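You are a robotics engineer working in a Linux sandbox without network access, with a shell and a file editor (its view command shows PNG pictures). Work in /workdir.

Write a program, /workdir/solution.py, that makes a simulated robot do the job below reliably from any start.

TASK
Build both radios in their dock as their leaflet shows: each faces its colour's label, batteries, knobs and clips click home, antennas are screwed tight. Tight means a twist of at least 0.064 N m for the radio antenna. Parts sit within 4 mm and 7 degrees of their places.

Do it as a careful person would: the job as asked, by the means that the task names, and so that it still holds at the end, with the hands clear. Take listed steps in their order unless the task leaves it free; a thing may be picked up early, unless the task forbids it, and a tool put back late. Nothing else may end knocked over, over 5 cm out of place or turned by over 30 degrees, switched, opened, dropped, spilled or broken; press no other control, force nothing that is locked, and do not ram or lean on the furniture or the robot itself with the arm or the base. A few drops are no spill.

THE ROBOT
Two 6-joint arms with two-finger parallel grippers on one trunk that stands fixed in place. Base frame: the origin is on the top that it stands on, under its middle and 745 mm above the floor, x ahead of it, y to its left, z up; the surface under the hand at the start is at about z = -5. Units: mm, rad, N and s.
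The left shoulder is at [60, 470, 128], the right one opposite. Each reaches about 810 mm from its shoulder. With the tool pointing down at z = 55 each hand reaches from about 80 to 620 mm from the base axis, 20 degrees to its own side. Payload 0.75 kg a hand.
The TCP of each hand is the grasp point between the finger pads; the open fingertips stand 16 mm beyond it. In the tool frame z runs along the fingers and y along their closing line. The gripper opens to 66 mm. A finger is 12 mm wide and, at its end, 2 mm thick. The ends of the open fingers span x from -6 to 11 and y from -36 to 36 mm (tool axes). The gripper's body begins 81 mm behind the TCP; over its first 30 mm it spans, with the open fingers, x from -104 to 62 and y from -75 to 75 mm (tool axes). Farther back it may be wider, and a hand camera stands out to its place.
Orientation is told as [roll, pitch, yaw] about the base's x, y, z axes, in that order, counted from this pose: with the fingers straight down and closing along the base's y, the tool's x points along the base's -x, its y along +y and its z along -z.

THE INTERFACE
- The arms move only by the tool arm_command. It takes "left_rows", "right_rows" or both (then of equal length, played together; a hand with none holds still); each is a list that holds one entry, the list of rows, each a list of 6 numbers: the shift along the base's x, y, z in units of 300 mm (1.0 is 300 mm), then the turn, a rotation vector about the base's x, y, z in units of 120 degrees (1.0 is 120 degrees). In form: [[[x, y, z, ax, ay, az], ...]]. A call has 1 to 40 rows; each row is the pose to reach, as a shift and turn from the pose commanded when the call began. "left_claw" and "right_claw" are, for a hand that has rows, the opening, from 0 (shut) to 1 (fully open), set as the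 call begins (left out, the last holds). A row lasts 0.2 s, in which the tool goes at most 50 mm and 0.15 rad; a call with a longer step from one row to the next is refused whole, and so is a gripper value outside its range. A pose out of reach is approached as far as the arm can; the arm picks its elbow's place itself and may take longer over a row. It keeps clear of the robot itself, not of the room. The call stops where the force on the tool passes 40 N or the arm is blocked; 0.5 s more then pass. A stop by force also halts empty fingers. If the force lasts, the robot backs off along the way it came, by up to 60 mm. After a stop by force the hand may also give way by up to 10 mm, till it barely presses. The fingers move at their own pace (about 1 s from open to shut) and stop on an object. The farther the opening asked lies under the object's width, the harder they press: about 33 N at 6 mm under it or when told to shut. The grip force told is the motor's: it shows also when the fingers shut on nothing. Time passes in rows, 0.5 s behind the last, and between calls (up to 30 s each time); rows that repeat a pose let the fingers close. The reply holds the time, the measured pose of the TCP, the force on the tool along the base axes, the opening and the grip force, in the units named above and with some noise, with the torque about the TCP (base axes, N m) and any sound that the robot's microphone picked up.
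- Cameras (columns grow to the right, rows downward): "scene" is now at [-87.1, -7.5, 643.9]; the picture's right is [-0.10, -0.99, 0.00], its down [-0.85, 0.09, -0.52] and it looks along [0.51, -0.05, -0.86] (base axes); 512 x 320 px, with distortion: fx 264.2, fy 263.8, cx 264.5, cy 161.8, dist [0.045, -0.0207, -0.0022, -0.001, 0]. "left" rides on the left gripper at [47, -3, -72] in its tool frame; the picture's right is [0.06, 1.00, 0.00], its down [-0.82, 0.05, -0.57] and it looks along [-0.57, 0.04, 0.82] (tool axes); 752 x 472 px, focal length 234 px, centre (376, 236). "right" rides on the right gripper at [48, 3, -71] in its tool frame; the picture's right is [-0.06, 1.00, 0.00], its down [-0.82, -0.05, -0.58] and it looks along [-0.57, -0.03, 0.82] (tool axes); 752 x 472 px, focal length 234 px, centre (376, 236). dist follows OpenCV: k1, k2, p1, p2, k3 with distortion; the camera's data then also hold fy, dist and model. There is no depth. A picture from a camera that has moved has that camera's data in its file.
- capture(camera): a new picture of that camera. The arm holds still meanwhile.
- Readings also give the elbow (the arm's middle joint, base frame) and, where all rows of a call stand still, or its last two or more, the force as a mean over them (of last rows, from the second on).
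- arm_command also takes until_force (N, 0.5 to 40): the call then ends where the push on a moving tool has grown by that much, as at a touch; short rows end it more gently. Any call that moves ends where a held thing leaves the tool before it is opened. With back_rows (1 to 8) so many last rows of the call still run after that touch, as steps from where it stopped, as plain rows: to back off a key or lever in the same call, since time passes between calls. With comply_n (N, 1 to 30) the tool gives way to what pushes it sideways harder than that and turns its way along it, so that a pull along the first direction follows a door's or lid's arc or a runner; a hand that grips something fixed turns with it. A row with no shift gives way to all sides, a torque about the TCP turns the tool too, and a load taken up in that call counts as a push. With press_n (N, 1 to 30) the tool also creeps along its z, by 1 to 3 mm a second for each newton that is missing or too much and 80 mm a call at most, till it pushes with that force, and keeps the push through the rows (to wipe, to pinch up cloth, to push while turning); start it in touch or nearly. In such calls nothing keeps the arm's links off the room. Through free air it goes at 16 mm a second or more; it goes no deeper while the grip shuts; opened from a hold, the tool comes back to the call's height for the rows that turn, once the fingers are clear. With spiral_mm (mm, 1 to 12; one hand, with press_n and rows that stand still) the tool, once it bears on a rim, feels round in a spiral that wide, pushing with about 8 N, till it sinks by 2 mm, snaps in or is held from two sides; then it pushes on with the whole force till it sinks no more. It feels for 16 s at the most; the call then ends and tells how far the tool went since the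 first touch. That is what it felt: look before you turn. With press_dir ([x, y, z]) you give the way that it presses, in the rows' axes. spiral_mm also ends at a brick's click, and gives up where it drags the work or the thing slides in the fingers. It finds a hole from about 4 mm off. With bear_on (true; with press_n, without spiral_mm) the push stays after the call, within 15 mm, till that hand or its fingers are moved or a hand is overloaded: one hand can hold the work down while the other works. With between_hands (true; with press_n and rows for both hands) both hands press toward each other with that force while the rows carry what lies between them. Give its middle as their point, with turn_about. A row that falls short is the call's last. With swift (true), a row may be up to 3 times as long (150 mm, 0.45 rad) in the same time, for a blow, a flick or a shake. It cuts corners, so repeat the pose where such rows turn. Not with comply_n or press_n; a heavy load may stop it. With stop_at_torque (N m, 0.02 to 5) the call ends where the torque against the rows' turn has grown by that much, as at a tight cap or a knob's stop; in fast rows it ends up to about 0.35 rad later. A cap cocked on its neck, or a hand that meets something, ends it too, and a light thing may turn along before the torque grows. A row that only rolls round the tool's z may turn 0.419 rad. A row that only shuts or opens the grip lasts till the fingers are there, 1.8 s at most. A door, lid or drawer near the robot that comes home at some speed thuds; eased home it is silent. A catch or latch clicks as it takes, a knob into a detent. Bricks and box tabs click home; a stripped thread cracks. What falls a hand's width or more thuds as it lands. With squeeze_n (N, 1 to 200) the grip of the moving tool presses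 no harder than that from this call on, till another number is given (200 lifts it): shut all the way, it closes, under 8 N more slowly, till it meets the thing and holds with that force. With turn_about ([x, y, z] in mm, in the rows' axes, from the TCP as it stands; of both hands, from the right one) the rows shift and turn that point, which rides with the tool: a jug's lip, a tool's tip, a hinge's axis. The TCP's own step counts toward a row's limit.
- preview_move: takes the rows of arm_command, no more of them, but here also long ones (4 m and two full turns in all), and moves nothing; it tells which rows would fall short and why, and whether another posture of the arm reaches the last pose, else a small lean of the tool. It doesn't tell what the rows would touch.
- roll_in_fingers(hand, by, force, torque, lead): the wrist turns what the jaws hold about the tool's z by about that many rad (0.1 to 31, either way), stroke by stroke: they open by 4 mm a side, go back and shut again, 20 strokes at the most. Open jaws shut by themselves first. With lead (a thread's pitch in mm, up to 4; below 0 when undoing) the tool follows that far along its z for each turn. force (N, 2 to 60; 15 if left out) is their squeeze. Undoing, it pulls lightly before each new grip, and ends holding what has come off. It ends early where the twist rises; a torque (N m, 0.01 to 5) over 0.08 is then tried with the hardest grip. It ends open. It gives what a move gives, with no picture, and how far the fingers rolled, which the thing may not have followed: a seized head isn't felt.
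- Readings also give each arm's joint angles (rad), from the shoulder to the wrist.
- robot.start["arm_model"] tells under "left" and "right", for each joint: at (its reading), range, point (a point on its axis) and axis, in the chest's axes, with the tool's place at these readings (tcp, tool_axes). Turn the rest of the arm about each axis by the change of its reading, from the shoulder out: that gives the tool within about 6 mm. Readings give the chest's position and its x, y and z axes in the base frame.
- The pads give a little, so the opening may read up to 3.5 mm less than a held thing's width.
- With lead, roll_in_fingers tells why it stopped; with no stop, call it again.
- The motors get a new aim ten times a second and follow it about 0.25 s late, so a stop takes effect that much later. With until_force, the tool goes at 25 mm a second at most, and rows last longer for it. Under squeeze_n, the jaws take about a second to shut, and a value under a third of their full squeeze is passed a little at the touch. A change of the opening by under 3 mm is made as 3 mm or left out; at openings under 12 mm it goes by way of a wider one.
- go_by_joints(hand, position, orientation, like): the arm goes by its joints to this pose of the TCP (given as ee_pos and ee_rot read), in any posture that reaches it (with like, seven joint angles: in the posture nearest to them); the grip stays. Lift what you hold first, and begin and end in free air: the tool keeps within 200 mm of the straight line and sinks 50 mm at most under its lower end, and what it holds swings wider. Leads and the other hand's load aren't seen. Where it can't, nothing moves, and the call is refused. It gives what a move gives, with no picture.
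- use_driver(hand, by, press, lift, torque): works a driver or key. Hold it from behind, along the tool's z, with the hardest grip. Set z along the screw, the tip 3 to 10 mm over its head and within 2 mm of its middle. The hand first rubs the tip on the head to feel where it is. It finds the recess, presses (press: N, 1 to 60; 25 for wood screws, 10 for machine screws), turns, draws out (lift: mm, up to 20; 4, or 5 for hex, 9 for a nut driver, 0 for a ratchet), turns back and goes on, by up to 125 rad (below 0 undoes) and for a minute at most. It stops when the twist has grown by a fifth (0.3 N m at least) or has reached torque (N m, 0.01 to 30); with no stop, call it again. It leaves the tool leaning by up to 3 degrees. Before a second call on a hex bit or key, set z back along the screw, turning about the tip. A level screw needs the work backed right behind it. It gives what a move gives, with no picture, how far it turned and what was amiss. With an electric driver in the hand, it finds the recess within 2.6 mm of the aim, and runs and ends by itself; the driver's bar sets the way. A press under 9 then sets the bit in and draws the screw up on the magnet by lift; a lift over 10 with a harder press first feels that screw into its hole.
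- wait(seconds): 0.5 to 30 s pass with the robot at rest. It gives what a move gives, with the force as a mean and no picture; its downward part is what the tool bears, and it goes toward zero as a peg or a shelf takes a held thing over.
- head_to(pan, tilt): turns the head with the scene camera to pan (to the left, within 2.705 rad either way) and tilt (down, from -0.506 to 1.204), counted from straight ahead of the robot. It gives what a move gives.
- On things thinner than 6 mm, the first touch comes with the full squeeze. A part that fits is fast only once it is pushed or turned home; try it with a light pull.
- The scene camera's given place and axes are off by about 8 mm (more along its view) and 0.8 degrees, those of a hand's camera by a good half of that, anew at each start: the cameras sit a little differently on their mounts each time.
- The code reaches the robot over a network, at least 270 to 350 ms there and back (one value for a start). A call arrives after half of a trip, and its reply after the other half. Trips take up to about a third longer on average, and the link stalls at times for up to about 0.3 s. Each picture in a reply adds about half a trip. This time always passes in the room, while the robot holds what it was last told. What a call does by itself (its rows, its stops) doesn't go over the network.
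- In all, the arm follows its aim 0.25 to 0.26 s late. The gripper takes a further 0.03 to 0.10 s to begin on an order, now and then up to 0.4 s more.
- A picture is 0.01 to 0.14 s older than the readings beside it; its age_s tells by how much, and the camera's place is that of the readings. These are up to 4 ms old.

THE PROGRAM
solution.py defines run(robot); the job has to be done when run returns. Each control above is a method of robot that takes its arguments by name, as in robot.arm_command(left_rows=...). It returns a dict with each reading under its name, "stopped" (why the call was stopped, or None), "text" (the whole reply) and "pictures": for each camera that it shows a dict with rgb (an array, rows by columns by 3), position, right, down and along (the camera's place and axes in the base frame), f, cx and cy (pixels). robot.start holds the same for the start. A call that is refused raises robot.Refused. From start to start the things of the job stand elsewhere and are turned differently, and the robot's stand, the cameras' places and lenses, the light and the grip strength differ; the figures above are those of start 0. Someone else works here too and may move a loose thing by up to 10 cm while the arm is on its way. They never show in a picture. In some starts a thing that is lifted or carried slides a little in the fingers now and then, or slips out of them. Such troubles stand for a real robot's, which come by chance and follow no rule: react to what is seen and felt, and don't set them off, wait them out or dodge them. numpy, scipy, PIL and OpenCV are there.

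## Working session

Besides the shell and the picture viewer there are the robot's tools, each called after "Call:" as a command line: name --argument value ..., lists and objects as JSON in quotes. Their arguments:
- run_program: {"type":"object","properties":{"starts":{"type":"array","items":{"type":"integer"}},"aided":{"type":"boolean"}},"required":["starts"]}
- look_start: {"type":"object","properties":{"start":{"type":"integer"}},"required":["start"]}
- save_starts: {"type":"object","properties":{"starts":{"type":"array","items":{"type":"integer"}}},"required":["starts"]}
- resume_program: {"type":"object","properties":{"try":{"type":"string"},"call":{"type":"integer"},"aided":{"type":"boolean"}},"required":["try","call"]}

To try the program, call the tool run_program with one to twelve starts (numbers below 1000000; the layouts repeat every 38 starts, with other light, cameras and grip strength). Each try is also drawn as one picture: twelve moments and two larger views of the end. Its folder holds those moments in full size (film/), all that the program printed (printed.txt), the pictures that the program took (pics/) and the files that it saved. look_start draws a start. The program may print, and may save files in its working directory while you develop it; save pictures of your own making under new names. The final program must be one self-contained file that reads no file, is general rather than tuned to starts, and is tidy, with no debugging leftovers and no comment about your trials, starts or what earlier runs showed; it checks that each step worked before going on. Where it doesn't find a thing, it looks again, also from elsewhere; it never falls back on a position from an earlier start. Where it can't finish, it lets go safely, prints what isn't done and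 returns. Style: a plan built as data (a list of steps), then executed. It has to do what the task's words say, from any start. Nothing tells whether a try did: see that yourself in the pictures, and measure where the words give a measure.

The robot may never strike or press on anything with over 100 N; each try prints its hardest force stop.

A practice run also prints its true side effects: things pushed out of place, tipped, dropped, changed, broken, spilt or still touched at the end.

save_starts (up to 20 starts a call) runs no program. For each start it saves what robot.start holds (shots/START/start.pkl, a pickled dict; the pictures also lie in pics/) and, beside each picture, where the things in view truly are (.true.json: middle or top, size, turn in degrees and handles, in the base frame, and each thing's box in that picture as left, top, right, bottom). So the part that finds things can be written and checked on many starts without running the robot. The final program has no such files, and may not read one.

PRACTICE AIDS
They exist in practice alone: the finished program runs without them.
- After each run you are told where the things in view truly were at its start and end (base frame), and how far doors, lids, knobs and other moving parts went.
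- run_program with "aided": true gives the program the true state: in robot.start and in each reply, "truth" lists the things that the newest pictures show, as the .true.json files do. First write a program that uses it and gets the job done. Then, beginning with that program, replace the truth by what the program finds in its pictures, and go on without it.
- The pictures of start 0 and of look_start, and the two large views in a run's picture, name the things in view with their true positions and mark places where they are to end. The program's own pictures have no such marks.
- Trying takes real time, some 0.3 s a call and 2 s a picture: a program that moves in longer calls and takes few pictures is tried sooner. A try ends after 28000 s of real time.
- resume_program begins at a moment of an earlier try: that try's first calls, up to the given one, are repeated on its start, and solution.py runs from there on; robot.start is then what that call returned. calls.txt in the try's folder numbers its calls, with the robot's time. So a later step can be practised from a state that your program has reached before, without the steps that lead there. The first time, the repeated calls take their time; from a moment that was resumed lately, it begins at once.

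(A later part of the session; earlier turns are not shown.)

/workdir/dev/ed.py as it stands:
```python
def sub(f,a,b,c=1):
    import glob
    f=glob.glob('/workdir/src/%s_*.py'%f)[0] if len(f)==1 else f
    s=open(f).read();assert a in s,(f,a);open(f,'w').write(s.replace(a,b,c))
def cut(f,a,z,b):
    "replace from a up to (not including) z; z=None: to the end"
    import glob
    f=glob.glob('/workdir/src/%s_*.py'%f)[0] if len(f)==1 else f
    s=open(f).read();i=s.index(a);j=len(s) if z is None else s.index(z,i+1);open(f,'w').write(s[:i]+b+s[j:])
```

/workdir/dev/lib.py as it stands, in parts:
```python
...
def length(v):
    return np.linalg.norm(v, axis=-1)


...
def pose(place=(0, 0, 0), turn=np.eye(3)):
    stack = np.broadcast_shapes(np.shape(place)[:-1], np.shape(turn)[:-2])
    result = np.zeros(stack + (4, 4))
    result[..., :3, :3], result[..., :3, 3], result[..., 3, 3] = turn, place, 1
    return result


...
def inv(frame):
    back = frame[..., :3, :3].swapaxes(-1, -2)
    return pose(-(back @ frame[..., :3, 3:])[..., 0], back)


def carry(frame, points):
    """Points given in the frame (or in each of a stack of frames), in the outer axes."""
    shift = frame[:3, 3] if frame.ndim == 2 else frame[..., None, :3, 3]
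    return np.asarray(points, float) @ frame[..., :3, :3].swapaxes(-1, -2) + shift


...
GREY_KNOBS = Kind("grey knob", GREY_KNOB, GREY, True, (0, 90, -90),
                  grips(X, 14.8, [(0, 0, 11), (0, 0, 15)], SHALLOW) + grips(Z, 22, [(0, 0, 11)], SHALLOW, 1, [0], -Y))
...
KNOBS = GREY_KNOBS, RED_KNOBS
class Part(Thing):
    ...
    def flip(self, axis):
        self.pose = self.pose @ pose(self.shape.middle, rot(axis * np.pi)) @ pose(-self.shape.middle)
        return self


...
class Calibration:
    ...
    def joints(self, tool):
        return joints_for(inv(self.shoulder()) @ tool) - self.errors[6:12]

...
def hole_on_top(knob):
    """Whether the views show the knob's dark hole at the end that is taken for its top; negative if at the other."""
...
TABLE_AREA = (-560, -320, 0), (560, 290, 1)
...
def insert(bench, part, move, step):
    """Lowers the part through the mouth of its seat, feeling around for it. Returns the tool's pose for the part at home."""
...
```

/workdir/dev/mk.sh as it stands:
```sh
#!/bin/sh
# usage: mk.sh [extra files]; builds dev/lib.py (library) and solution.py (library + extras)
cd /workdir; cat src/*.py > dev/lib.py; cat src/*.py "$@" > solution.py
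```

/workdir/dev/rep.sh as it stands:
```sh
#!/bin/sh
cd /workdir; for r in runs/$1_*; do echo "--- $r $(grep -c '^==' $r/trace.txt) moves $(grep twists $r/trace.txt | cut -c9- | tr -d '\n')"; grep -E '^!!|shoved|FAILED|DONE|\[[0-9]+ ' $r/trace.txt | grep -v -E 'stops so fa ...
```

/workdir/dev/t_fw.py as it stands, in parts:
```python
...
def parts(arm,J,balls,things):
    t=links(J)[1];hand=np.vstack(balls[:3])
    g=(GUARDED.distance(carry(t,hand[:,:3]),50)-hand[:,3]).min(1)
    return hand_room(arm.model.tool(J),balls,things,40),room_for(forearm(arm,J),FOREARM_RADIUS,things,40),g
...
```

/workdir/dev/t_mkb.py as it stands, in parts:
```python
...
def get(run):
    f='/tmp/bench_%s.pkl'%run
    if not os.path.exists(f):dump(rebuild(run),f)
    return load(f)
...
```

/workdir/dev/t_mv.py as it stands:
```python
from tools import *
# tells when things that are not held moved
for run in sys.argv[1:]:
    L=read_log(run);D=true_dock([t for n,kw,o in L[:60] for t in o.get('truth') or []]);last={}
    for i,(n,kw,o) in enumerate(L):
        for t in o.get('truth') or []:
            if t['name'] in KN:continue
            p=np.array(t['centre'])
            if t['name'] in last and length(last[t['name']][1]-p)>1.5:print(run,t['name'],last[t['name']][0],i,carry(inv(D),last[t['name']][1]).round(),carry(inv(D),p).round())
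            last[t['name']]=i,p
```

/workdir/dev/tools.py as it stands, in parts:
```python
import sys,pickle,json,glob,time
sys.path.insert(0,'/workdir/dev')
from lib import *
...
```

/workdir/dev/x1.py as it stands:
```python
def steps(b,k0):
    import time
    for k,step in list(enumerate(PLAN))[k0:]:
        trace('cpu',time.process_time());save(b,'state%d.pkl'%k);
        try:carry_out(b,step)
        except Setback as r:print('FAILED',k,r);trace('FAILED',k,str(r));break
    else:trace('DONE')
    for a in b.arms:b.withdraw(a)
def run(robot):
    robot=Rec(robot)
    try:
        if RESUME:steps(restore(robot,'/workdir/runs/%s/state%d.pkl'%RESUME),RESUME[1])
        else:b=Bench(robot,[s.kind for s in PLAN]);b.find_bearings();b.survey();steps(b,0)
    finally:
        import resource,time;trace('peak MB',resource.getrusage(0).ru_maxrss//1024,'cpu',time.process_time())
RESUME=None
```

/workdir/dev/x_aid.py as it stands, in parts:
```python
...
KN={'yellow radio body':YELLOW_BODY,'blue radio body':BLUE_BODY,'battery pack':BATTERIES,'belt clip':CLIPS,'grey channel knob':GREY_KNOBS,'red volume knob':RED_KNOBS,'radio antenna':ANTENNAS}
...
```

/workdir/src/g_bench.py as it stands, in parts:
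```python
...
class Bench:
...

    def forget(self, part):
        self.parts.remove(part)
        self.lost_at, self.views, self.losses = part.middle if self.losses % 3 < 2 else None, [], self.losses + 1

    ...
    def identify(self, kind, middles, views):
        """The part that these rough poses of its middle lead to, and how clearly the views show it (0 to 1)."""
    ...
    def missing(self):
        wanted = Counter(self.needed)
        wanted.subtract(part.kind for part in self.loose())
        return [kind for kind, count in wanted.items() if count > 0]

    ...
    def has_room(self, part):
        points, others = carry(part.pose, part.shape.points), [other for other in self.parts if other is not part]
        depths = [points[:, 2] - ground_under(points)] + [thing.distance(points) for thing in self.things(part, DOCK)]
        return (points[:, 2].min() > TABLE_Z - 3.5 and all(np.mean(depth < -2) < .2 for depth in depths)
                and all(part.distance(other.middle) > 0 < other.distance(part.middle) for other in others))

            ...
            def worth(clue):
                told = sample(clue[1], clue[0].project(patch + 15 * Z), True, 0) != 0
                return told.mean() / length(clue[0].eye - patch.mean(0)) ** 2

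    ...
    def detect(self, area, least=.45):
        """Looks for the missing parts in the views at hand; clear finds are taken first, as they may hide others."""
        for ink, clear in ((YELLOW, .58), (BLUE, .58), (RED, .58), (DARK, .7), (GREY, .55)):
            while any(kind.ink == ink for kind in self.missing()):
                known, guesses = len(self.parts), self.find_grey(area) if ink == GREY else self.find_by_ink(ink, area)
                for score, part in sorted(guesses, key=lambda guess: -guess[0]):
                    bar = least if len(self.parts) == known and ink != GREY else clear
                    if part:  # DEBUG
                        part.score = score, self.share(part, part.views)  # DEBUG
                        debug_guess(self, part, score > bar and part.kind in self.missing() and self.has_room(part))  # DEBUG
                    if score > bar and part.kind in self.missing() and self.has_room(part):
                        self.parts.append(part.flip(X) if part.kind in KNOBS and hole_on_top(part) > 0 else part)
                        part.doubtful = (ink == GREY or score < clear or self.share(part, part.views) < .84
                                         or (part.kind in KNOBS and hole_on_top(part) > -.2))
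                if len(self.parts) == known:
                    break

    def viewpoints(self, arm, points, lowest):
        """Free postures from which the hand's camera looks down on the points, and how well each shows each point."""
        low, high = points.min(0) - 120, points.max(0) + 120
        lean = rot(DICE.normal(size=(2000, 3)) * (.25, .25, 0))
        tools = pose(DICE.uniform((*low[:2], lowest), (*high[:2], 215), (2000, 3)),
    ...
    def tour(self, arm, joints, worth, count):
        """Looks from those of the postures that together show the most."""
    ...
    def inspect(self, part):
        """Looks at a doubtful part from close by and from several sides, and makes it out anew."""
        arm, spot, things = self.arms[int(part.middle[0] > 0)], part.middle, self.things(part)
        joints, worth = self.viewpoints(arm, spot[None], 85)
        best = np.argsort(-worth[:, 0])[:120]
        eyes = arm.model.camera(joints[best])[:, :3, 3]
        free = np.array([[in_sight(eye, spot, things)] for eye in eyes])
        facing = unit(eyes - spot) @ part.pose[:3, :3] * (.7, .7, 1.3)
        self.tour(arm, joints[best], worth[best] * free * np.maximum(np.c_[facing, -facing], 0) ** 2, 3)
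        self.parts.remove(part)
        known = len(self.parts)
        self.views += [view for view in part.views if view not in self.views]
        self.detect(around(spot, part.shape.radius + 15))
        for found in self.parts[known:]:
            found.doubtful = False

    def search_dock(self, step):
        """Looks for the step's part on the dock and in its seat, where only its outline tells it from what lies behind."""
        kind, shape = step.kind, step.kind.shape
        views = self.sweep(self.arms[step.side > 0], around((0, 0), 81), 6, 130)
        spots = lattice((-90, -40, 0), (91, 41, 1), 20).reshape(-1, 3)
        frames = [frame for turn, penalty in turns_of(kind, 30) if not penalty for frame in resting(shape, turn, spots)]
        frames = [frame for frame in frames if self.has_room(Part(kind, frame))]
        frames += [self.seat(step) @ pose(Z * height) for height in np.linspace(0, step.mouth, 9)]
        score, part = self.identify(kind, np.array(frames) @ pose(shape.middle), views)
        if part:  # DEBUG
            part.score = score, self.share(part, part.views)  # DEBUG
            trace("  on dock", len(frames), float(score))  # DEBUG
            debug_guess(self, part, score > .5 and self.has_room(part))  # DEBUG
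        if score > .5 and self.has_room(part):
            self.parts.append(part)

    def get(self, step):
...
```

```bash
cd /workdir/dev; cat > /tmp/e.py <<'EOF'
import sys;sys.path.insert(0,'/workdir/dev')
from ed import *
sub('g','''        self.tour(arm, joints[best], worth[best] * free * np.maximum(np.c_[facing, -facing], 0) ** 2, 3)
        self.parts.remove(part)
''','''        views = self.tour(arm, joints[best], worth[best] * free * np.maximum(np.c_[facing, -facing], 0) ** 2, 3)
        self.parts.remove(part)
''')
sub('g','''        for found in self.parts[known:]:
            found.doubtful = False
''','''        if len(self.parts) == known:
            score, again = self.identify(part.kind, [part.pose @ pose(part.shape.middle)] * 3, views)
            if score > .6 and self.has_room(again):
                self.admit(again)
        for found in self.parts[known:]:
            found.doubtful = False
''')
sub('g','''                        self.parts.append(part.flip(X) if part.kind in KNOBS and hole_on_top(part) > 0 else part)
''','''                        self.admit(part)
''')
sub('g','''    def forget(self, part):''','''    def admit(self, part):
        self.parts.append(part.flip(X) if part.kind in KNOBS and hole_on_top(part) > 0 else part)

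    def forget(self, part):''')
sub('g','''        if score > .5 and self.has_room(part):
            self.parts.append(part)
''','''        if score > .5 and self.has_room(part):
            self.admit(part)
''')
EOF
python /tmp/e.py; sh mk.sh dev/x_aid.py dev/x1.py; cat tools.py; cat > t_d18.py <<'EOF'
from t_mkb import *
for run in sys.argv[1:]:
    b=get(run);b.parts=[];b.detect(TABLE_AREA)
    T=[t for t in b.truth if t['name'] in KN]
    print(run,len(b.parts),[k.name for k in b.missing()])
    for p in b.parts:
        e=min([length(carry(inv(b.D),t['centre'])-p.middle) for t in T if KN[t['name']] is p.kind] or [99])
        if e>3 or p.kind is GREY_KNOBS:print('  ',p.kind.name,p.middle,'err %.1f'%e,p.score)
EOF
time python t_d18.py 033_start18 032_start18 033_start13 2>&1 | grep -v -E 'found|rejected'
```

```text
import sys,pickle,json,glob,time
sys.path.insert(0,'/workdir/dev')
from lib import *
import lib
from mont import mont
from tab import truth
np.set_printoptions(precision=2,suppress=True,linewidth=200)
def draw(v,things,z=2,bx=None,tag=None,col=(0,255,0),others=()):
    bx=bx or (0,0,v.rgb.shape[1],v.rgb.shape[0])
    im=cv2.warpAffine(v.rgb[...,::-1].copy(),np.array([[z,0,-bx[0]*z+(z-1)/2],[0,z,-bx[1]*z+(z-1)/2]],float),(int((bx[2]-bx[0])*z),int((bx[3]-bx[1])*z)),flags=cv2.INTER_CUBIC)
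    if things:
        for p in (v.project(v.outlines(things,others)[0])+.5-bx[:2])*z-.5:cv2.circle(im,(int(p[0]*8),int(p[1]*8)),5,col,-1,cv2.LINE_AA,3)
    if tag is not None: cv2.putText(im,str(tag),(3,14),0,.5,(0,0,255),1)
    return im
def around(v,p,r):
    u=v.project(np.array(p)[None])[0];return (int(u[0])-r,int(u[1])-r,int(u[0])+r,int(u[1])+r)
def show(ims,cols,name='a'):cv2.imwrite(f'/workdir/pics/{name}.png',mont(ims,cols))
def true_dock(T):
    A=sorted([t['centre'] for t in T if 'antenna' in t['name']],key=lambda c:-c[1]);A=np.array(A,float)
    R=rot(swing(X,unit((A[-1]-A[0])*(1,1,0))));return pose((A[0]+A[-1])/2-R@(0,70,42.5),R)
HALF={'body':59,'battery':39,'clip':34,'grey':11,'red':8.5,'antenna':42.5,'leaflet':132.5}
def true_pose(t,dock):
    h=[v for k,v in HALF.items() if k in t['name']]
    return inv(dock)@pose(t['centre'],rot(Z*t['yaw']*DEG)@rot(X*t['tilt']*DEG))@pose(-Z*(h[0] if h else 0))
def read_log(run):
    import os
    if os.path.exists(f'/workdir/runs/{run}/log.pkl'):return pickle.load(open(f'/workdir/runs/{run}/log.pkl','rb'))
    L=[];f=open(f'/workdir/runs/{run}/log.pkls','rb')
    while f.peek(1):L.append(pickle.load(f))
    return L
class Fake:
    def __init__(s,start):s.start=start
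    def capture(s,**k):return s.next
    def arm_command(s,**k):return s.start
def rebuild(run,upto=18):
    L=read_log(run);r=Fake(L[0][2]);b=Bench(r);b.truth={}
    for n,kw,o in L:
        if len(b.views)>=upto:break
        for t in o.get('truth') or []:b.truth[t['name'],tuple(np.round(np.array(t['centre'])/1))]=t
        r.next=o
        if n=='capture':
            if kw['camera']=='scene':b.find_bearings()
            else:
                a=b.arms[kw['camera']=='right'];b.look(a);vs=[v for v in b.views if v.arm is a]
                if len(vs)==9:b.see_fingers(a,vs)
        else:
            for a in b.arms:a.read(o)
    T=[]
    for l in b.leaflets:place_leaflet(l,b.views)
    for t in b.truth.values():
        if not any(t['name']==u['name'] and length(np.subtract(t['centre'],u['centre']))<14 for u in T):T.append(t)
    b.truth=T;b.D=true_dock(T)
    return b
KN={'yellow radio body':YELLOW_BODY,'blue radio body':BLUE_BODY,'battery pack':BATTERIES,'belt clip':CLIPS,'grey channel knob':GREY_KNOBS,'red volume knob':RED_KNOBS,'radio antenna':ANTENNAS}
def true_bench(s):
    st=pickle.load(open(f'/workdir/shots/{s}/start.pkl','rb'));b=Bench(Fake(st));T=truth(s);D=true_dock(T)
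    b.scenery+=[Thing(TRUNK,inv(D))]+[Thing(ARM_BASE,inv(D)@a.shoulder) for a in b.arms]
    for l,t in zip(b.leaflets,[t for t in T if 'leaf' in t['name']]):l.pose=true_pose(t,D)
    for a in b.arms:a.model=Calibration(inv(D)@a.shoulder,a.mount);a.joints=a.rest;a.base=Thing(ARM_BASE,inv(D)@a.shoulder)
    b.parts=[Part(KN[t['name']],true_pose(t,D)) for t in T if t['name'] in KN]
    return b
def _named(robot):
    d={k:v for k,v in lib.__dict__.items() if isinstance(v,(Shape,Thing,Kind))};d.update({'STAND%d'%i:t for i,t in enumerate(STANDS)});return d
def cached(run):
    import os
    f='/tmp/bench_%s.pkl'%run
    if not os.path.exists(f):
        b=rebuild(run);ids={id(v):k for k,v in _named(0).items()};b.robot.next=None
        for v in b.views:v.blurred={}
        class P(pickle.Pickler):
            def persistent_id(s,o):return ids.get(id(o))
        with open(f,'wb') as h:P(h).dump(b)
    class U(pickle.Unpickler):
        def persistent_load(s,k):return _named(0)[k]
    return U(open(f,'rb')).load()
RUNS=['012_start0','012_start5','021_start4']+['024_start%d'%s for s in (3,7,13,14,15,17,20,26,34,37)]
class Replay:
    class Refused(Exception):pass
    def __init__(s,run):s.L=read_log(run);s.start=s.L[0][2];s.i=0
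    def __getattr__(s,n):
        def f(**kw):
            s.i+=1;assert s.L[s.i][0]==n,(s.i,n,s.L[s.i][0]);return s.L[s.i][2]
        return f
def _gs(v):return {k:x for k,x in v.__dict__.items() if k not in('tone','white')}|{'blurred':{}}
View.__getstate__=_gs
def dump(o,f):
    ids={id(v):k for k,v in _named(0).items()}
    class P(pickle.Pickler):
        def persistent_id(s,o):return 'robot' if isinstance(o,(Replay,)) else ids.get(id(o))
    with open(f,'wb') as h:P(h).dump(o)
def load(f):
    class U(pickle.Unpickler):
        def persistent_load(s,k):return None if k=='robot' else _named(0)[k]
    return U(open(f,'rb')).load()
lib.trace=lib.debug_view=lib.debug_guess=lib.debug_truth=lambda *a:0
033_start18 12 []
   grey knob [255.12 -91.46   8.41] err 2.2 (np.float64(0.7894305130860668), np.float64(0.9282471837618714))
   grey knob [-272.81   69.87   12.05] err 2.1 (np.float64(0.6764717739176279), np.float64(0.8769098594279557))
032_start18 11 ['antenna']
   grey knob [255.19 -91.3    8.89] err 2.5 (np.float64(0.8362992035800152), np.float64(0.9869756686801602))
   grey knob [-273.35   71.42   11.39] err 0.9 (np.float64(0.7052008478312174), np.float64(0.9236230990201755))
033_start13 12 []
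   grey knob [123.12 151.81   2.03] err 1.6 (np.float64(0.7024797955680424), np.float64(0.8005640200499688))
   grey knob [-10.94  81.98   8.05] err 0.7 (np.float64(0.6894427814434085), np.float64(0.8248959038805791))
real	3m2.359s
user	3m6.302s
sys	0m2.708s
```

```bash
cd /workdir; grep -h 'peak MB' runs/033_*/trace.txt runs/032_*/trace.txt; free -m; rm -f runs/0[0-2]*/state*.pkl runs/03[0-2]*/state*.pkl; du -sh runs
```

```text
peak MB 459 cpu 120.75
peak MB 442 cpu 156.23
peak MB 419 cpu 94.64
peak MB 490 cpu 489.37
peak MB 480 cpu 194.14
peak MB 456 cpu 112.47
peak MB 507 cpu 165.31
peak MB 577 cpu 319.67
peak MB 504 cpu 120.11
peak MB 457 cpu 286.4
peak MB 470 cpu 228.66
peak MB 486 cpu 258.81
peak MB 536 cpu 415.98
peak MB 437 cpu 223.56
peak MB 1009 cpu 398.86
peak MB 503 cpu 279.42
peak MB 529 cpu 369.08
               total        used        free      shared  buff/cache   available
Mem:            3984         336        3316          13         576        3648
Swap:              0           0           0
13G	runs
```

Call:
run_program --starts '[13,18,21,29,9,10,11,12,14]' --aided true

```text
start 13: the program crashed; ended at 606 s after 287 calls; force stops 2, the hardest at 40 N; side effects: tw battery n is still touched; picture: runs/034_start13/film.png
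truly, at the start (base frame, mm): yellow radio body middle [301.0, 148.0, 66.0], turned 74.0 degrees; blue radio body middle [234.0, -210.0, 66.0], turned -71.0 degrees; battery pack middle [190.0, 138.0, 15.0], turned 169.0 degrees; grey channel knob middle [314.0, 19.0, 15.0], turned -65.0 degrees; red volume knob middle [289.0, 264.0, 16.0], turned 148.0 degrees; belt clip middle [303.0, 322.0, 7.0], turned -17.0 degrees; radio antenna middle [226.0, 342.0, 50.0], turned -77.0 degrees; battery pack middle [337.0, -28.0, 15.0], turned -8.0 degrees; grey channel knob middle [412.0, -95.0, 8.0], turned 14.0 degrees; red volume knob middle [178.0, -338.0, 5.0], turned 115.0 degrees; belt clip middle [313.0, -274.0, 11.0], turned -38.0 degrees; radio antenna middle [383.0, -330.0, 50.0], turned -77.0 degrees; twin radio dock middle [236.0, -10.0, 28.0], turned -77.0 degrees; white parts board middle [246.0, -7.0, 33.0], turned -77.0 degrees; sauce pump leaflet middle [490.0, 281.0, 130.0], turned -77.0 degrees; radio leaflet middle [581.0, -191.0, 130.0], turned -78.0 degrees
truly, at the end (base frame, mm): yellow radio body middle [225.0, 39.0, 86.0], turned -76.0 degrees; blue radio body middle [246.0, -58.0, 86.0], turned -77.0 degrees; battery pack middle [236.0, 41.0, 93.0], turned -76.0 degrees; grey channel knob middle [312.0, 22.0, 15.0], turned 115.0 degrees; red volume knob middle [289.0, 264.0, 16.0], turned 148.0 degrees; belt clip middle [303.0, 322.0, 7.0], turned -17.0 degrees; radio antenna middle [226.0, 342.0, 50.0], turned -77.0 degrees; battery pack middle [259.0, -54.0, 92.0], turned -76.0 degrees; grey channel knob middle [412.0, -95.0, 8.0], turned 14.0 degrees; red volume knob middle [178.0, -338.0, 5.0], turned 115.0 degrees; belt clip middle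 [313.0, -274.0, 11.0], turned -38.0 degrees; radio antenna middle [383.0, -330.0, 50.0], turned -77.0 degrees; twin radio dock middle [236.0, -10.0, 28.0], turned -77.0 degrees; white parts board middle [246.0, -7.0, 33.0], turned -77.0 degrees; radio leaflet middle [581.0, -191.0, 130.0], turned -78.0 degrees; sauce pump leaflet middle [490.0, 281.0, 130.0], turned -77.0 degrees
FAILED 3 row 1 steps farther than a row can; nothing moved
Traceback (most recent call last):
  File "solution.py", line 688, in command
    return self.read(self.robot.arm_command(**{self.name + "_rows": [rows.tolist()]}, **options))["stopped"]
                     ~~~~~~~~~~~~~~~~~~~~~~^^^^^^^^^^^^^^^^^^^^^^^^^^^^^^^^^^^^^^^^^^^^^^^^^^^^^
  File "solution.py", line 2009, in f
    o=getattr(s._r,n)(**kw);pickle.dump((n,kw,o),s.f);s.f.flush();s.log.append((n,kw,{k:v for k,v in o.items() if k!='pictures'}))
Refused: row 1 steps farther than a row can; nothing moved

The above exception was the direct cause of the following exception:

Traceback (most recent call last):
  File "solution.py", line 2091, in run
    else:b=Bench(robot,[s.kind for s in PLAN]);b.find_bearings();b.survey();steps(b,0)
                                                                            ~~~~~^^^^^
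  File "solution.py", line 2086, in steps
    for a in b.arms:b.withdraw(a)
                    ~~~~~~~~~~^^^
  File "solution.py", line 1236, in withdraw
    self.travel(arm, arm.rest)
    ~~~~~~~~~~~^^^^^^^^^^^^^^^
  File "solution.py", line 1232, in travel
    arm.follow(arm.paced(way), gap, dwell=2)
    ~~~~~~~~~~^^^^^^^^^^^^^^^^^^^^^^^^^^^^^^
  File "solution.py", line 705, in follow
    stopped = self.command(rows, gap)
  File "solution.py", line 690, in command
    raise Setback(str(refusal)) from refusal
lib.Setback: row 1 steps farther than a row can; nothing moved

start 18: the program ran to its end; ended at 1806 s after 770 calls; force stops 1, the hardest at 50 N; side effects: none; picture: runs/034_start18/film.png
truly, at the start (base frame, mm): yellow radio body middle [320.0, 133.0, 60.0], turned 103.0 degrees; blue radio body middle [365.0, -367.0, 60.0], turned 15.0 degrees; battery pack middle [192.0, 333.0, 9.0], turned -52.0 degrees; grey channel knob middle [260.0, 251.0, 12.0], turned -32.0 degrees; red volume knob middle [96.0, 346.0, -2.0], turned -172.0 degrees; belt clip middle [120.0, 196.0, 5.0], turned 76.0 degrees; radio antenna middle [241.0, 320.0, 44.0], turned -76.0 degrees; battery pack middle [420.0, -108.0, 8.0], turned 118.0 degrees; grey channel knob middle [235.0, -302.0, 8.0], turned -41.0 degrees; red volume knob middle [359.0, -21.0, 10.0], turned 154.0 degrees; belt clip middle [449.0, -160.0, 5.0], turned -71.0 degrees; radio antenna middle [413.0, -348.0, 44.0], turned -76.0 degrees; twin radio dock middle [259.0, -32.0, 22.0], turned -76.0 degrees; white parts board middle [269.0, -29.0, 27.0], turned -76.0 degrees; sauce pump leaflet middle [507.0, 265.0, 124.0], turned -76.0 degrees; radio leaflet middle [610.0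, -162.0, 124.0], turned -75.0 degrees
truly, at the end (base frame, mm): yellow radio body middle [247.0, 17.0, 80.0], turned -78.0 degrees; blue radio body middle [271.0, -80.0, 80.0], turned -77.0 degrees; battery pack middle [258.0, 19.0, 86.0], turned -77.0 degrees; grey channel knob middle [238.0, 14.0, 143.0], turned -80.0 degrees; red volume knob middle [242.0, -4.0, 140.0], turned -15.0 degrees; belt clip middle [260.0, 19.0, 105.0], turned -77.0 degrees; radio antenna middle [234.0, 33.0, 174.0], turned -6.0 degrees; battery pack middle [281.0, -78.0, 87.0], turned -77.0 degrees; grey channel knob middle [263.0, -83.0, 143.0], turned -97.0 degrees; red volume knob middle [267.0, -101.0, 140.0], turned 46.0 degrees; belt clip middle [284.0, -77.0, 105.0], turned -78.0 degrees; radio antenna middle [258.0, -64.0, 174.0], turned -61.0 degrees; sauce pump leaflet middle [507.0, 265.0, 124.0], turned -76.0 degrees

start 21: the program ran to its end; ended at 1610 s after 707 calls; force stops 0; side effects: none; picture: runs/034_start21/film.png
truly, at the start (base frame, mm): yellow radio body middle [413.0, -78.0, 68.0], turned -87.0 degrees; blue radio body middle [286.0, -393.0, 68.0], turned 73.0 degrees; battery pack middle [308.0, 189.0, 17.0], turned 135.0 degrees; grey channel knob middle [421.0, 161.0, 16.0], turned 30.0 degrees; red volume knob middle [178.0, 330.0, 7.0], turned -115.0 degrees; belt clip middle [412.0, 201.0, 10.0], turned -102.0 degrees; radio antenna middle [369.0, 322.0, 51.0], turned -90.0 degrees; battery pack middle [280.0, -249.0, 17.0], turned -85.0 degrees; grey channel knob middle [199.0, -5.0, 16.0], turned 147.0 degrees; red volume knob middle [456.0, -196.0, 6.0], turned -89.0 degrees; belt clip middle [295.0,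 -188.0, 12.0], turned -54.0 degrees; radio antenna middle [369.0, -368.0, 51.0], turned -90.0 degrees; twin radio dock middle [299.0, -23.0, 30.0], turned -90.0 degrees; white parts board middle [309.0, -23.0, 35.0], turned -90.0 degrees; sauce pump leaflet middle [613.0, 202.0, 131.0], turned -90.0 degrees; radio leaflet middle [579.0, -322.0, 131.0], turned -90.0 degrees
truly, at the end (base frame, mm): yellow radio body middle [299.0, 27.0, 88.0], turned -92.0 degrees; blue radio body middle [299.0, -73.0, 88.0], turned -92.0 degrees; battery pack middle [309.0, 26.0, 94.0], turned -92.0 degrees; grey channel knob middle [290.0, 26.0, 150.0], turned -4.0 degrees; red volume knob middle [290.0, 8.0, 147.0], turned -19.0 degrees; belt clip middle [312.0, 26.0, 112.0], turned -92.0 degrees; radio antenna middle [291.0, 46.0, 181.0], turned 13.0 degrees; battery pack middle [310.0, -73.0, 94.0], turned -92.0 degrees; grey channel knob middle [290.0, -73.0, 150.0], turned 73.0 degrees; red volume knob middle [290.0, -92.0, 147.0], turned 22.0 degrees; belt clip middle [312.0, -73.0, 112.0], turned -92.0 degrees; radio antenna middle [291.0, -53.0, 181.0], turned -166.0 degrees; radio leaflet middle [579.0, -322.0, 131.0], turned -90.0 degrees

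start 29: the program ran to its end; ended at 1337 s after 604 calls; force stops 0; side effects: none; picture: runs/034_start29/film.png
truly, at the start (base frame, mm): yellow radio body middle [280.0, 262.0, 62.0], turned 50.0 degrees; blue radio body middle [206.0, -150.0, 62.0], turned 167.0 degrees; battery pack middle [366.0, 222.0, 11.0], turned -24.0 degrees; grey channel knob middle [156.0, 137.0, 10.0], turned -152.0 degrees; red volume knob middle [117.0, 141.0, 1.0], turned -144.0 degrees; belt clip middle [165.0, 202.0, 6.0], turned -118.0 degrees; radio antenna middle [348.0, 332.0, 45.0], turned -101.0 degrees; battery pack middle [108.0, -47.0, 11.0], turned -5.0 degrees; grey channel knob middle [174.0, -286.0, 10.0], turned -36.0 degrees; red volume knob middle [255.0, -177.0, 11.0], turned -108.0 degrees; belt clip middle [147.0, -341.0, 6.0], turned 84.0 degrees; radio antenna middle [214.0, -344.0, 45.0], turned -101.0 degrees; radio leaflet middle [423.0, -312.0, 125.0], turned -103.0 degrees; sauce pump leaflet middle [564.0, 167.0, 125.0], turned -101.0 degrees
truly, at the end (base frame, mm): yellow radio body middle [221.0, 56.0, 82.0], turned -101.0 degrees; blue radio body middle [202.0, -41.0, 82.0], turned -103.0 degrees; battery pack middle [231.0, 54.0, 88.0], turned -100.0 degrees; grey channel knob middle [212.0, 57.0, 144.0], turned 103.0 degrees; red volume knob middle [209.0, 39.0, 141.0], turned -54.0 degrees; belt clip middle [234.0, 54.0, 106.0], turned -100.0 degrees; radio antenna middle [216.0, 77.0, 175.0], turned -72.0 degrees; battery pack middle [213.0, -44.0, 88.0], turned -104.0 degrees; grey channel knob middle [193.0, -40.0, 144.0], turned 47.0 degrees; red volume knob middle [189.0, -58.0, 141.0], turned 110.0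 degrees; belt clip middle [215.0, -44.0, 106.0], turned -104.0 degrees; radio antenna middle [198.0, -21.0, 175.0], turned -14.0 degrees; radio leaflet middle [423.0, -312.0, 125.0], turned -103.0 degrees

start 9: the program ran to its end; ended at 1547 s after 718 calls; force stops 0; side effects: none; picture: runs/034_start9/film.png
truly, at the start (base frame, mm): yellow radio body middle [246.0, 202.0, 67.0], turned 141.0 degrees; blue radio body middle [301.0, -140.0, 67.0], turned -107.0 degrees; battery pack middle [193.0, 400.0, 15.0], turned 127.0 degrees; grey channel knob middle [356.0, -130.0, 15.0], turned -176.0 degrees; red volume knob middle [391.0, 21.0, 17.0], turned -64.0 degrees; belt clip middle [262.0, 298.0, 12.0], turned 93.0 degrees; radio antenna middle [320.0, 369.0, 51.0], turned -85.0 degrees; battery pack middle [233.0, -269.0, 16.0], turned 151.0 degrees; grey channel knob middle [399.0, -13.0, 15.0], turned 171.0 degrees; red volume knob middle [403.0, -234.0, 17.0], turned -65.0 degrees; belt clip middle [329.0, -293.0, 12.0], turned 20.0 degrees; radio antenna middle [376.0, -319.0, 51.0], turned -85.0 degrees; twin radio dock middle [279.0, 19.0, 29.0], turned -85.0 degrees; sauce pump leaflet middle [573.0, 269.0, 131.0], turned -85.0 degrees; white parts board middle [289.0, 20.0, 34.0], turned -85.0 degrees; radio leaflet middle [566.0, -192.0, 131.0], turned -90.0 degrees
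truly, at the end (base frame, mm): yellow radio body middle [275.0, 68.0, 87.0], turned -87.0 degrees; blue radio body middle [283.0, -31.0, 87.0], turned -87.0 degrees; battery pack middle [286.0, 69.0, 93.0], turned -88.0 degrees; grey channel knob middle [274.0, -33.0, 149.0], turned 117.0 degrees; red volume knob middle [267.0, 49.0, 147.0], turned -157.0 degrees; belt clip middle [288.0, 69.0, 112.0], turned -87.0 degrees; radio antenna middle [265.0, 87.0, 181.0], turned 124.0 degrees; battery pack middle [294.0, -31.0, 93.0], turned -87.0 degrees; grey channel knob middle [266.0, 67.0, 149.0], turned 23.0 degrees; red volume knob middle [275.0, -51.0, 147.0], turned -145.0 degrees; belt clip middle [296.0, -31.0, 112.0], turned -87.0 degrees; radio antenna middle [273.0, -13.0, 181.0], turned -102.0 degrees; sauce pump leaflet middle [573.0, 269.0, 131.0], turned -85.0 degrees

start 10: the program ran to its end; ended at 1746 s after 790 calls; force stops 0; side effects: none; picture: runs/034_start10/film.png
truly, at the start (base frame, mm): yellow radio body middle [245.0, 347.0, 64.0], turned -168.0 degrees; blue radio body middle [442.0, 55.0, 64.0], turned 27.0 degrees; battery pack middle [451.0, 237.0, 13.0], turned -86.0 degrees; grey channel knob middle [300.0, 426.0, 12.0], turned -147.0 degrees; red volume knob middle [323.0, 269.0, 13.0], turned 108.0 degrees; belt clip middle [235.0, 282.0, 8.0], turned 9.0 degrees; radio antenna middle [405.0, 385.0, 47.0], turned -93.0 degrees; battery pack middle [294.0, -313.0, 13.0], turned 155.0 degrees; grey channel knob middle [294.0, -105.0, 12.0], turned 155.0 degrees; red volume knob middle [341.0, -354.0, 2.0], turned 176.0 degrees; belt clip middle [205.0, -314.0, 2.0], turned -21.0 degrees; radio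 antenna middle [366.0, -303.0, 47.0], turned -93.0 degrees; radio leaflet middle [583.0, -240.0, 127.0], turned -89.0 degrees; sauce pump leaflet middle [642.0, 252.0, 127.0], turned -93.0 degrees
truly, at the end (base frame, mm): yellow radio body middle [317.0, 95.0, 84.0], turned -94.0 degrees; blue radio body middle [313.0, -5.0, 84.0], turned -95.0 degrees; battery pack middle [327.0, 94.0, 90.0], turned -94.0 degrees; grey channel knob middle [308.0, 95.0, 146.0], turned -112.0 degrees; red volume knob middle [307.0, 76.0, 144.0], turned 167.0 degrees; belt clip middle [330.0, 94.0, 108.0], turned -94.0 degrees; radio antenna middle [309.0, 115.0, 178.0], turned -35.0 degrees; battery pack middle [323.0, -6.0, 90.0], turned -95.0 degrees; grey channel knob middle [304.0, -5.0, 146.0], turned -87.0 degrees; red volume knob middle [302.0, -23.0, 144.0], turned -31.0 degrees; belt clip middle [326.0, -6.0, 108.0], turned -95.0 degrees; radio antenna middle [305.0, 15.0, 178.0], turned 148.0 degrees; radio leaflet middle [583.0, -240.0, 127.0], turned -89.0 degrees

start 11: the program ran to its end; ended at 1276 s after 582 calls; force stops 0; side effects: none; picture: runs/034_start11/film.png
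truly, at the start (base frame, mm): yellow radio body middle [376.0, 114.0, 63.0], turned -153.0 degrees; blue radio body middle [254.0, -285.0, 63.0], turned 0.0 degrees; battery pack middle [447.0, 248.0, 12.0], turned -177.0 degrees; grey channel knob middle [353.0, 262.0, 11.0], turned -153.0 degrees; red volume knob middle [219.0, 162.0, 12.0], turned -74.0 degrees; belt clip middle [329.0, 197.0, 7.0], turned -91.0 degrees; radio antenna middle [395.0, 315.0, 46.0], turned -92.0 degrees; battery pack middle [333.0, -297.0, 12.0], turned 164.0 degrees; grey channel knob middle [236.0, -345.0, 11.0], turned 21.0 degrees; red volume knob middle [213.0, -4.0, 12.0], turned -114.0 degrees; belt clip middle [428.0, -117.0, 1.0], turned 88.0 degrees; radio antenna middle [375.0, -375.0, 46.0], turned -92.0 degrees; radio leaflet middle [605.0, -326.0, 126.0], turned -89.0 degrees; sauce pump leaflet middle [635.0, 188.0, 126.0], turned -92.0 degrees; twin radio dock middle [315.0, -28.0, 25.0], turned -92.0 degrees; white parts board middle [325.0, -29.0, 30.0], turned -92.0 degrees
truly, at the end (base frame, mm): yellow radio body middle [316.0, 22.0, 83.0], turned -94.0 degrees; blue radio body middle [313.0, -79.0, 83.0], turned -92.0 degrees; battery pack middle [327.0, 21.0, 89.0], turned -94.0 degrees; grey channel knob middle [307.0, 22.0, 145.0], turned 172.0 degrees; red volume knob middle [306.0, 3.0, 142.0], turned -90.0 degrees; belt clip middle [329.0, 21.0, 107.0], turned -94.0 degrees; radio antenna middle [309.0, 42.0, 176.0], turned 116.0 degrees; battery pack middle [324.0, -79.0, 89.0], turned -92.0 degrees; grey channel knob middle [304.0, -79.0, 145.0], turned 17.0 degrees; red volume knob middle [303.0, -98.0, 142.0], turned -11.0 degrees; belt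 clip middle [326.0, -79.0, 107.0], turned -92.0 degrees; radio antenna middle [304.0, -59.0, 176.0], turned -5.0 degrees; radio leaflet middle [605.0, -326.0, 126.0], turned -89.0 degrees

start 12: the program ran to its end; ended at 1446 s after 687 calls; force stops 0; side effects: none; picture: runs/034_start12/film.png
truly, at the start (base frame, mm): yellow radio body middle [288.0, 179.0, 61.0], turned 95.0 degrees; blue radio body middle [506.0, -74.0, 12.0], turned 127.0 degrees; battery pack middle [431.0, 116.0, 10.0], turned 69.0 degrees; grey channel knob middle [212.0, -153.0, 9.0], turned -61.0 degrees; red volume knob middle [231.0, 54.0, 10.0], turned 3.0 degrees; belt clip middle [417.0, 9.0, 5.0], turned 158.0 degrees; radio antenna middle [421.0, 294.0, 44.0], turned -96.0 degrees; battery pack middle [256.0, -290.0, 10.0], turned -20.0 degrees; grey channel knob middle [285.0, -329.0, 9.0], turned -9.0 degrees; red volume knob middle [232.0, -47.0, 10.0], turned 179.0 degrees; belt clip middle [328.0, -239.0, 5.0], turned -60.0 degrees; radio antenna middle [350.0, -393.0, 44.0], turned -96.0 degrees; twin radio dock middle [316.0, -42.0, 23.0], turned -96.0 degrees; white parts board middle [326.0, -43.0, 28.0], turned -96.0 degrees; sauce pump leaflet middle [661.0, 157.0, 125.0], turned -94.0 degrees; radio leaflet middle [585.0, -325.0, 125.0], turned -95.0 degrees
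truly, at the end (base frame, mm): yellow radio body middle [321.0, 8.0, 81.0], turned -98.0 degrees; blue radio body middle [311.0, -92.0, 81.0], turned -98.0 degrees; battery pack middle [331.0, 6.0, 87.0], turned -98.0 degrees; grey channel knob middle [312.0, 8.0, 143.0], turned -161.0 degrees; red volume knob middle [309.0, -10.0, 141.0], turned 142.0 degrees; belt clip middle [334.0, 6.0, 105.0], turned -98.0 degrees; radio antenna middle [315.0, 28.0, 175.0], turned 38.0 degrees; battery pack middle [322.0, -93.0, 87.0], turned -98.0 degrees; grey channel knob middle [302.0, -91.0, 143.0], turned -47.0 degrees; red volume knob middle [299.0, -110.0, 141.0], turned -138.0 degrees; belt clip middle [324.0, -93.0, 105.0], turned -98.0 degrees; radio antenna middle [304.0, -72.0, 175.0], turned -21.0 degrees; radio leaflet middle [586.0, -328.0, 125.0], turned -96.0 degrees

start 14: the program ran to its end; ended at 538 s after 192 calls; force stops 7, the hardest at 55 N; side effects: none; picture: runs/034_start14/film.png
truly, at the start (base frame, mm): yellow radio body middle [237.0, 472.0, 12.0], turned -163.0 degrees; blue radio body middle [91.0, -333.0, 20.0], turned -62.0 degrees; battery pack middle [185.0, 266.0, 9.0], turned -42.0 degrees; grey channel knob middle [194.0, 148.0, 9.0], turned -178.0 degrees; red volume knob middle [314.0, 170.0, 11.0], turned 127.0 degrees; belt clip middle [332.0, 310.0, 6.0], turned 129.0 degrees; radio antenna middle [377.0, 362.0, 45.0], turned -94.0 degrees; battery pack middle [179.0, -246.0, 10.0], turned -105.0 degrees; grey channel knob middle [164.0, 32.0, 4.0], turned 136.0 degrees; red volume knob middle [376.0, -41.0, 11.0], turned 110.0 degrees; belt clip middle [375.0, 10.0, 6.0], turned 24.0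 degrees; radio antenna middle [332.0, -326.0, 45.0], turned -94.0 degrees; radio leaflet middle [564.0, -278.0, 125.0], turned -88.0 degrees; sauce pump leaflet middle [612.0, 227.0, 125.0], turned -94.0 degrees
truly, at the end (base frame, mm): yellow radio body middle [288.0, 72.0, 81.0], turned -93.0 degrees; blue radio body middle [91.0, -334.0, 20.0], turned -85.0 degrees; battery pack middle [183.0, 264.0, 9.0], turned -41.0 degrees; grey channel knob middle [194.0, 148.0, 9.0], turned -178.0 degrees; red volume knob middle [314.0, 170.0, 11.0], turned 127.0 degrees; belt clip middle [332.0, 310.0, 6.0], turned 129.0 degrees; radio antenna middle [377.0, 362.0, 45.0], turned -94.0 degrees; battery pack middle [179.0, -246.0, 10.0], turned -105.0 degrees; grey channel knob middle [164.0, 32.0, 4.0], turned 136.0 degrees; red volume knob middle [376.0, -41.0, 11.0], turned 110.0 degrees; belt clip middle [375.0, 10.0, 6.0], turned 24.0 degrees; radio antenna middle [332.0, -326.0, 45.0], turned -94.0 degrees; radio leaflet middle [564.0, -278.0, 125.0], turned -88.0 degrees
FAILED 1 the right arm was stopped in row 5 (right hand): the force on the tool passed its limit at 49 N (the readings are from after the stop); the commanded pose is now the measured one
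```

```bash
cd /workdir; sh dev/rep.sh 034
```

```text
--- runs/034_start10 29 moves  (9.3 6.7 5.1) (6.9 14 14.1) (6.1 4.5 4.4) (11.1 10.7 10.9)
!! the part is not in the fingers
!! the grey knob lies the other way round
!! the part is not in the fingers
!! the antenna is not where it was
DONE
--- runs/034_start11 22 moves  (11.9 13 16) (12.8 10.1 17.1)
DONE
--- runs/034_start12 22 moves  (6.9 4.3 4.2) (16.1 21.6 15.7) (8.4 9.2 18.1)
DONE
--- runs/034_start13 14 moves 
  [259 arm_command] stopped in row 5 (left hand): the force on the tool passed its limit at 40 N (the readings
  [276 arm_command] stopped in row 5 (left hand): the force on the tool passed its limit at 40 N (the readings
!! row 1 steps farther than a row can; nothing moved
!! row 1 steps farther than a row can; nothing moved
!! row 1 steps farther than a row can; nothing moved
!! row 1 steps farther than a row can; nothing moved
!! row 1 steps farther than a row can; nothing moved
!! row 1 steps farther than a row can; nothing moved
!! row 1 steps farther than a row can; nothing moved
!! row 1 steps farther than a row can; nothing moved
FAILED 3 row 1 steps farther than a row can; nothing moved
--- runs/034_start14 12 moves 
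  [55 arm_command] stopped in row 8 (left hand): the held thing left the tool; the commanded pose is now the m
!! the blue body is not where it was
  [152 arm_command] stopped in row 5 (right hand): the force on the tool passed its limit at 55 N (the reading
  [158 arm_command] stopped in row 5 (right hand): the force on the tool passed its limit at 49 N (the reading
  [164 arm_command] stopped in row 5 (right hand): the force on the tool passed its limit at 47 N (the reading
  [170 arm_command] stopped in row 5 (right hand): the force on the tool passed its limit at 53 N (the reading
  [176 arm_command] stopped in row 5 (right hand): the force on the tool passed its limit at 51 N (the reading
  [182 arm_command] stopped in row 5 (right hand): the force on the tool passed its limit at 55 N (the reading
  [188 arm_command] stopped in row 5 (right hand): the force on the tool passed its limit at 49 N (the reading
FAILED 1 the right arm was stopped in row 5 (right hand): the force on the tool passed its limit at 49 N (the 
--- runs/034_start18 32 moves  (2.1 5.5 1.9) (15.5 10.5 9.7) (9.6 13.6 13.3)
  [224 arm_command] stopped in row 2 (left hand): the force on the tool passed its limit at 50 N (the readings
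!! the red knob lies the other way round
  [352 arm_command] stopped in row 15 (left hand): the held thing left the tool; the commanded pose is now the
  shoved (5.7 32.5 0) (7.2 31.6 -1) (-2.6 -3.7 1.5) 0.0
  shoved (25.3 21.2 0) (25.8 22.2 1.3) (3 3.4 -2.1) 0.0
  shoved (25.3 21.2 0) (18.6 21.3 3.5) (0.5 6.7 3.2) 0.0
  shoved (25.3 21.2 0) (25.6 20.1 -1.5) (-2.8 -2.3 0) 0.0
  shoved (16.5 -28.6 0) (15.5 -27.8 -0.7) (4.8 4.4 -1.7) 0.0
DONE
--- runs/034_start21 34 moves  (1.5 2.9 -0.9) (8 11.1 5) (13 13.9 18.8) (9.3 12.9 15)
!! the grey knob lies the other way round
!! the grey knob lies the other way round
!! the grey knob lies the other way round
!! the grey knob lies the other way round
!! the grey knob lies the other way round
!! the grey knob lies the other way round
!! the grey knob lies the other way round
!! the red knob lies the other way round
  [395 arm_command] stopped in row 18 (right hand): the held thing left the tool; the commanded pose is now th
DONE
--- runs/034_start29 23 moves  (11.4 9.5 2.3) (9.8 14.3 15.4)
!! the red knob is not where it was
DONE
--- runs/034_start9 25 moves  (8.5 6.3 3.2) (12.8 13.3 12.3) (14.6 10.8 7.9)
!! the grey knob lies the other way round
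!! the grey knob did not click home
DONE
034_start12 radio leaflet 85 86 [254. 297. 124.] [256. 298. 124.]
```

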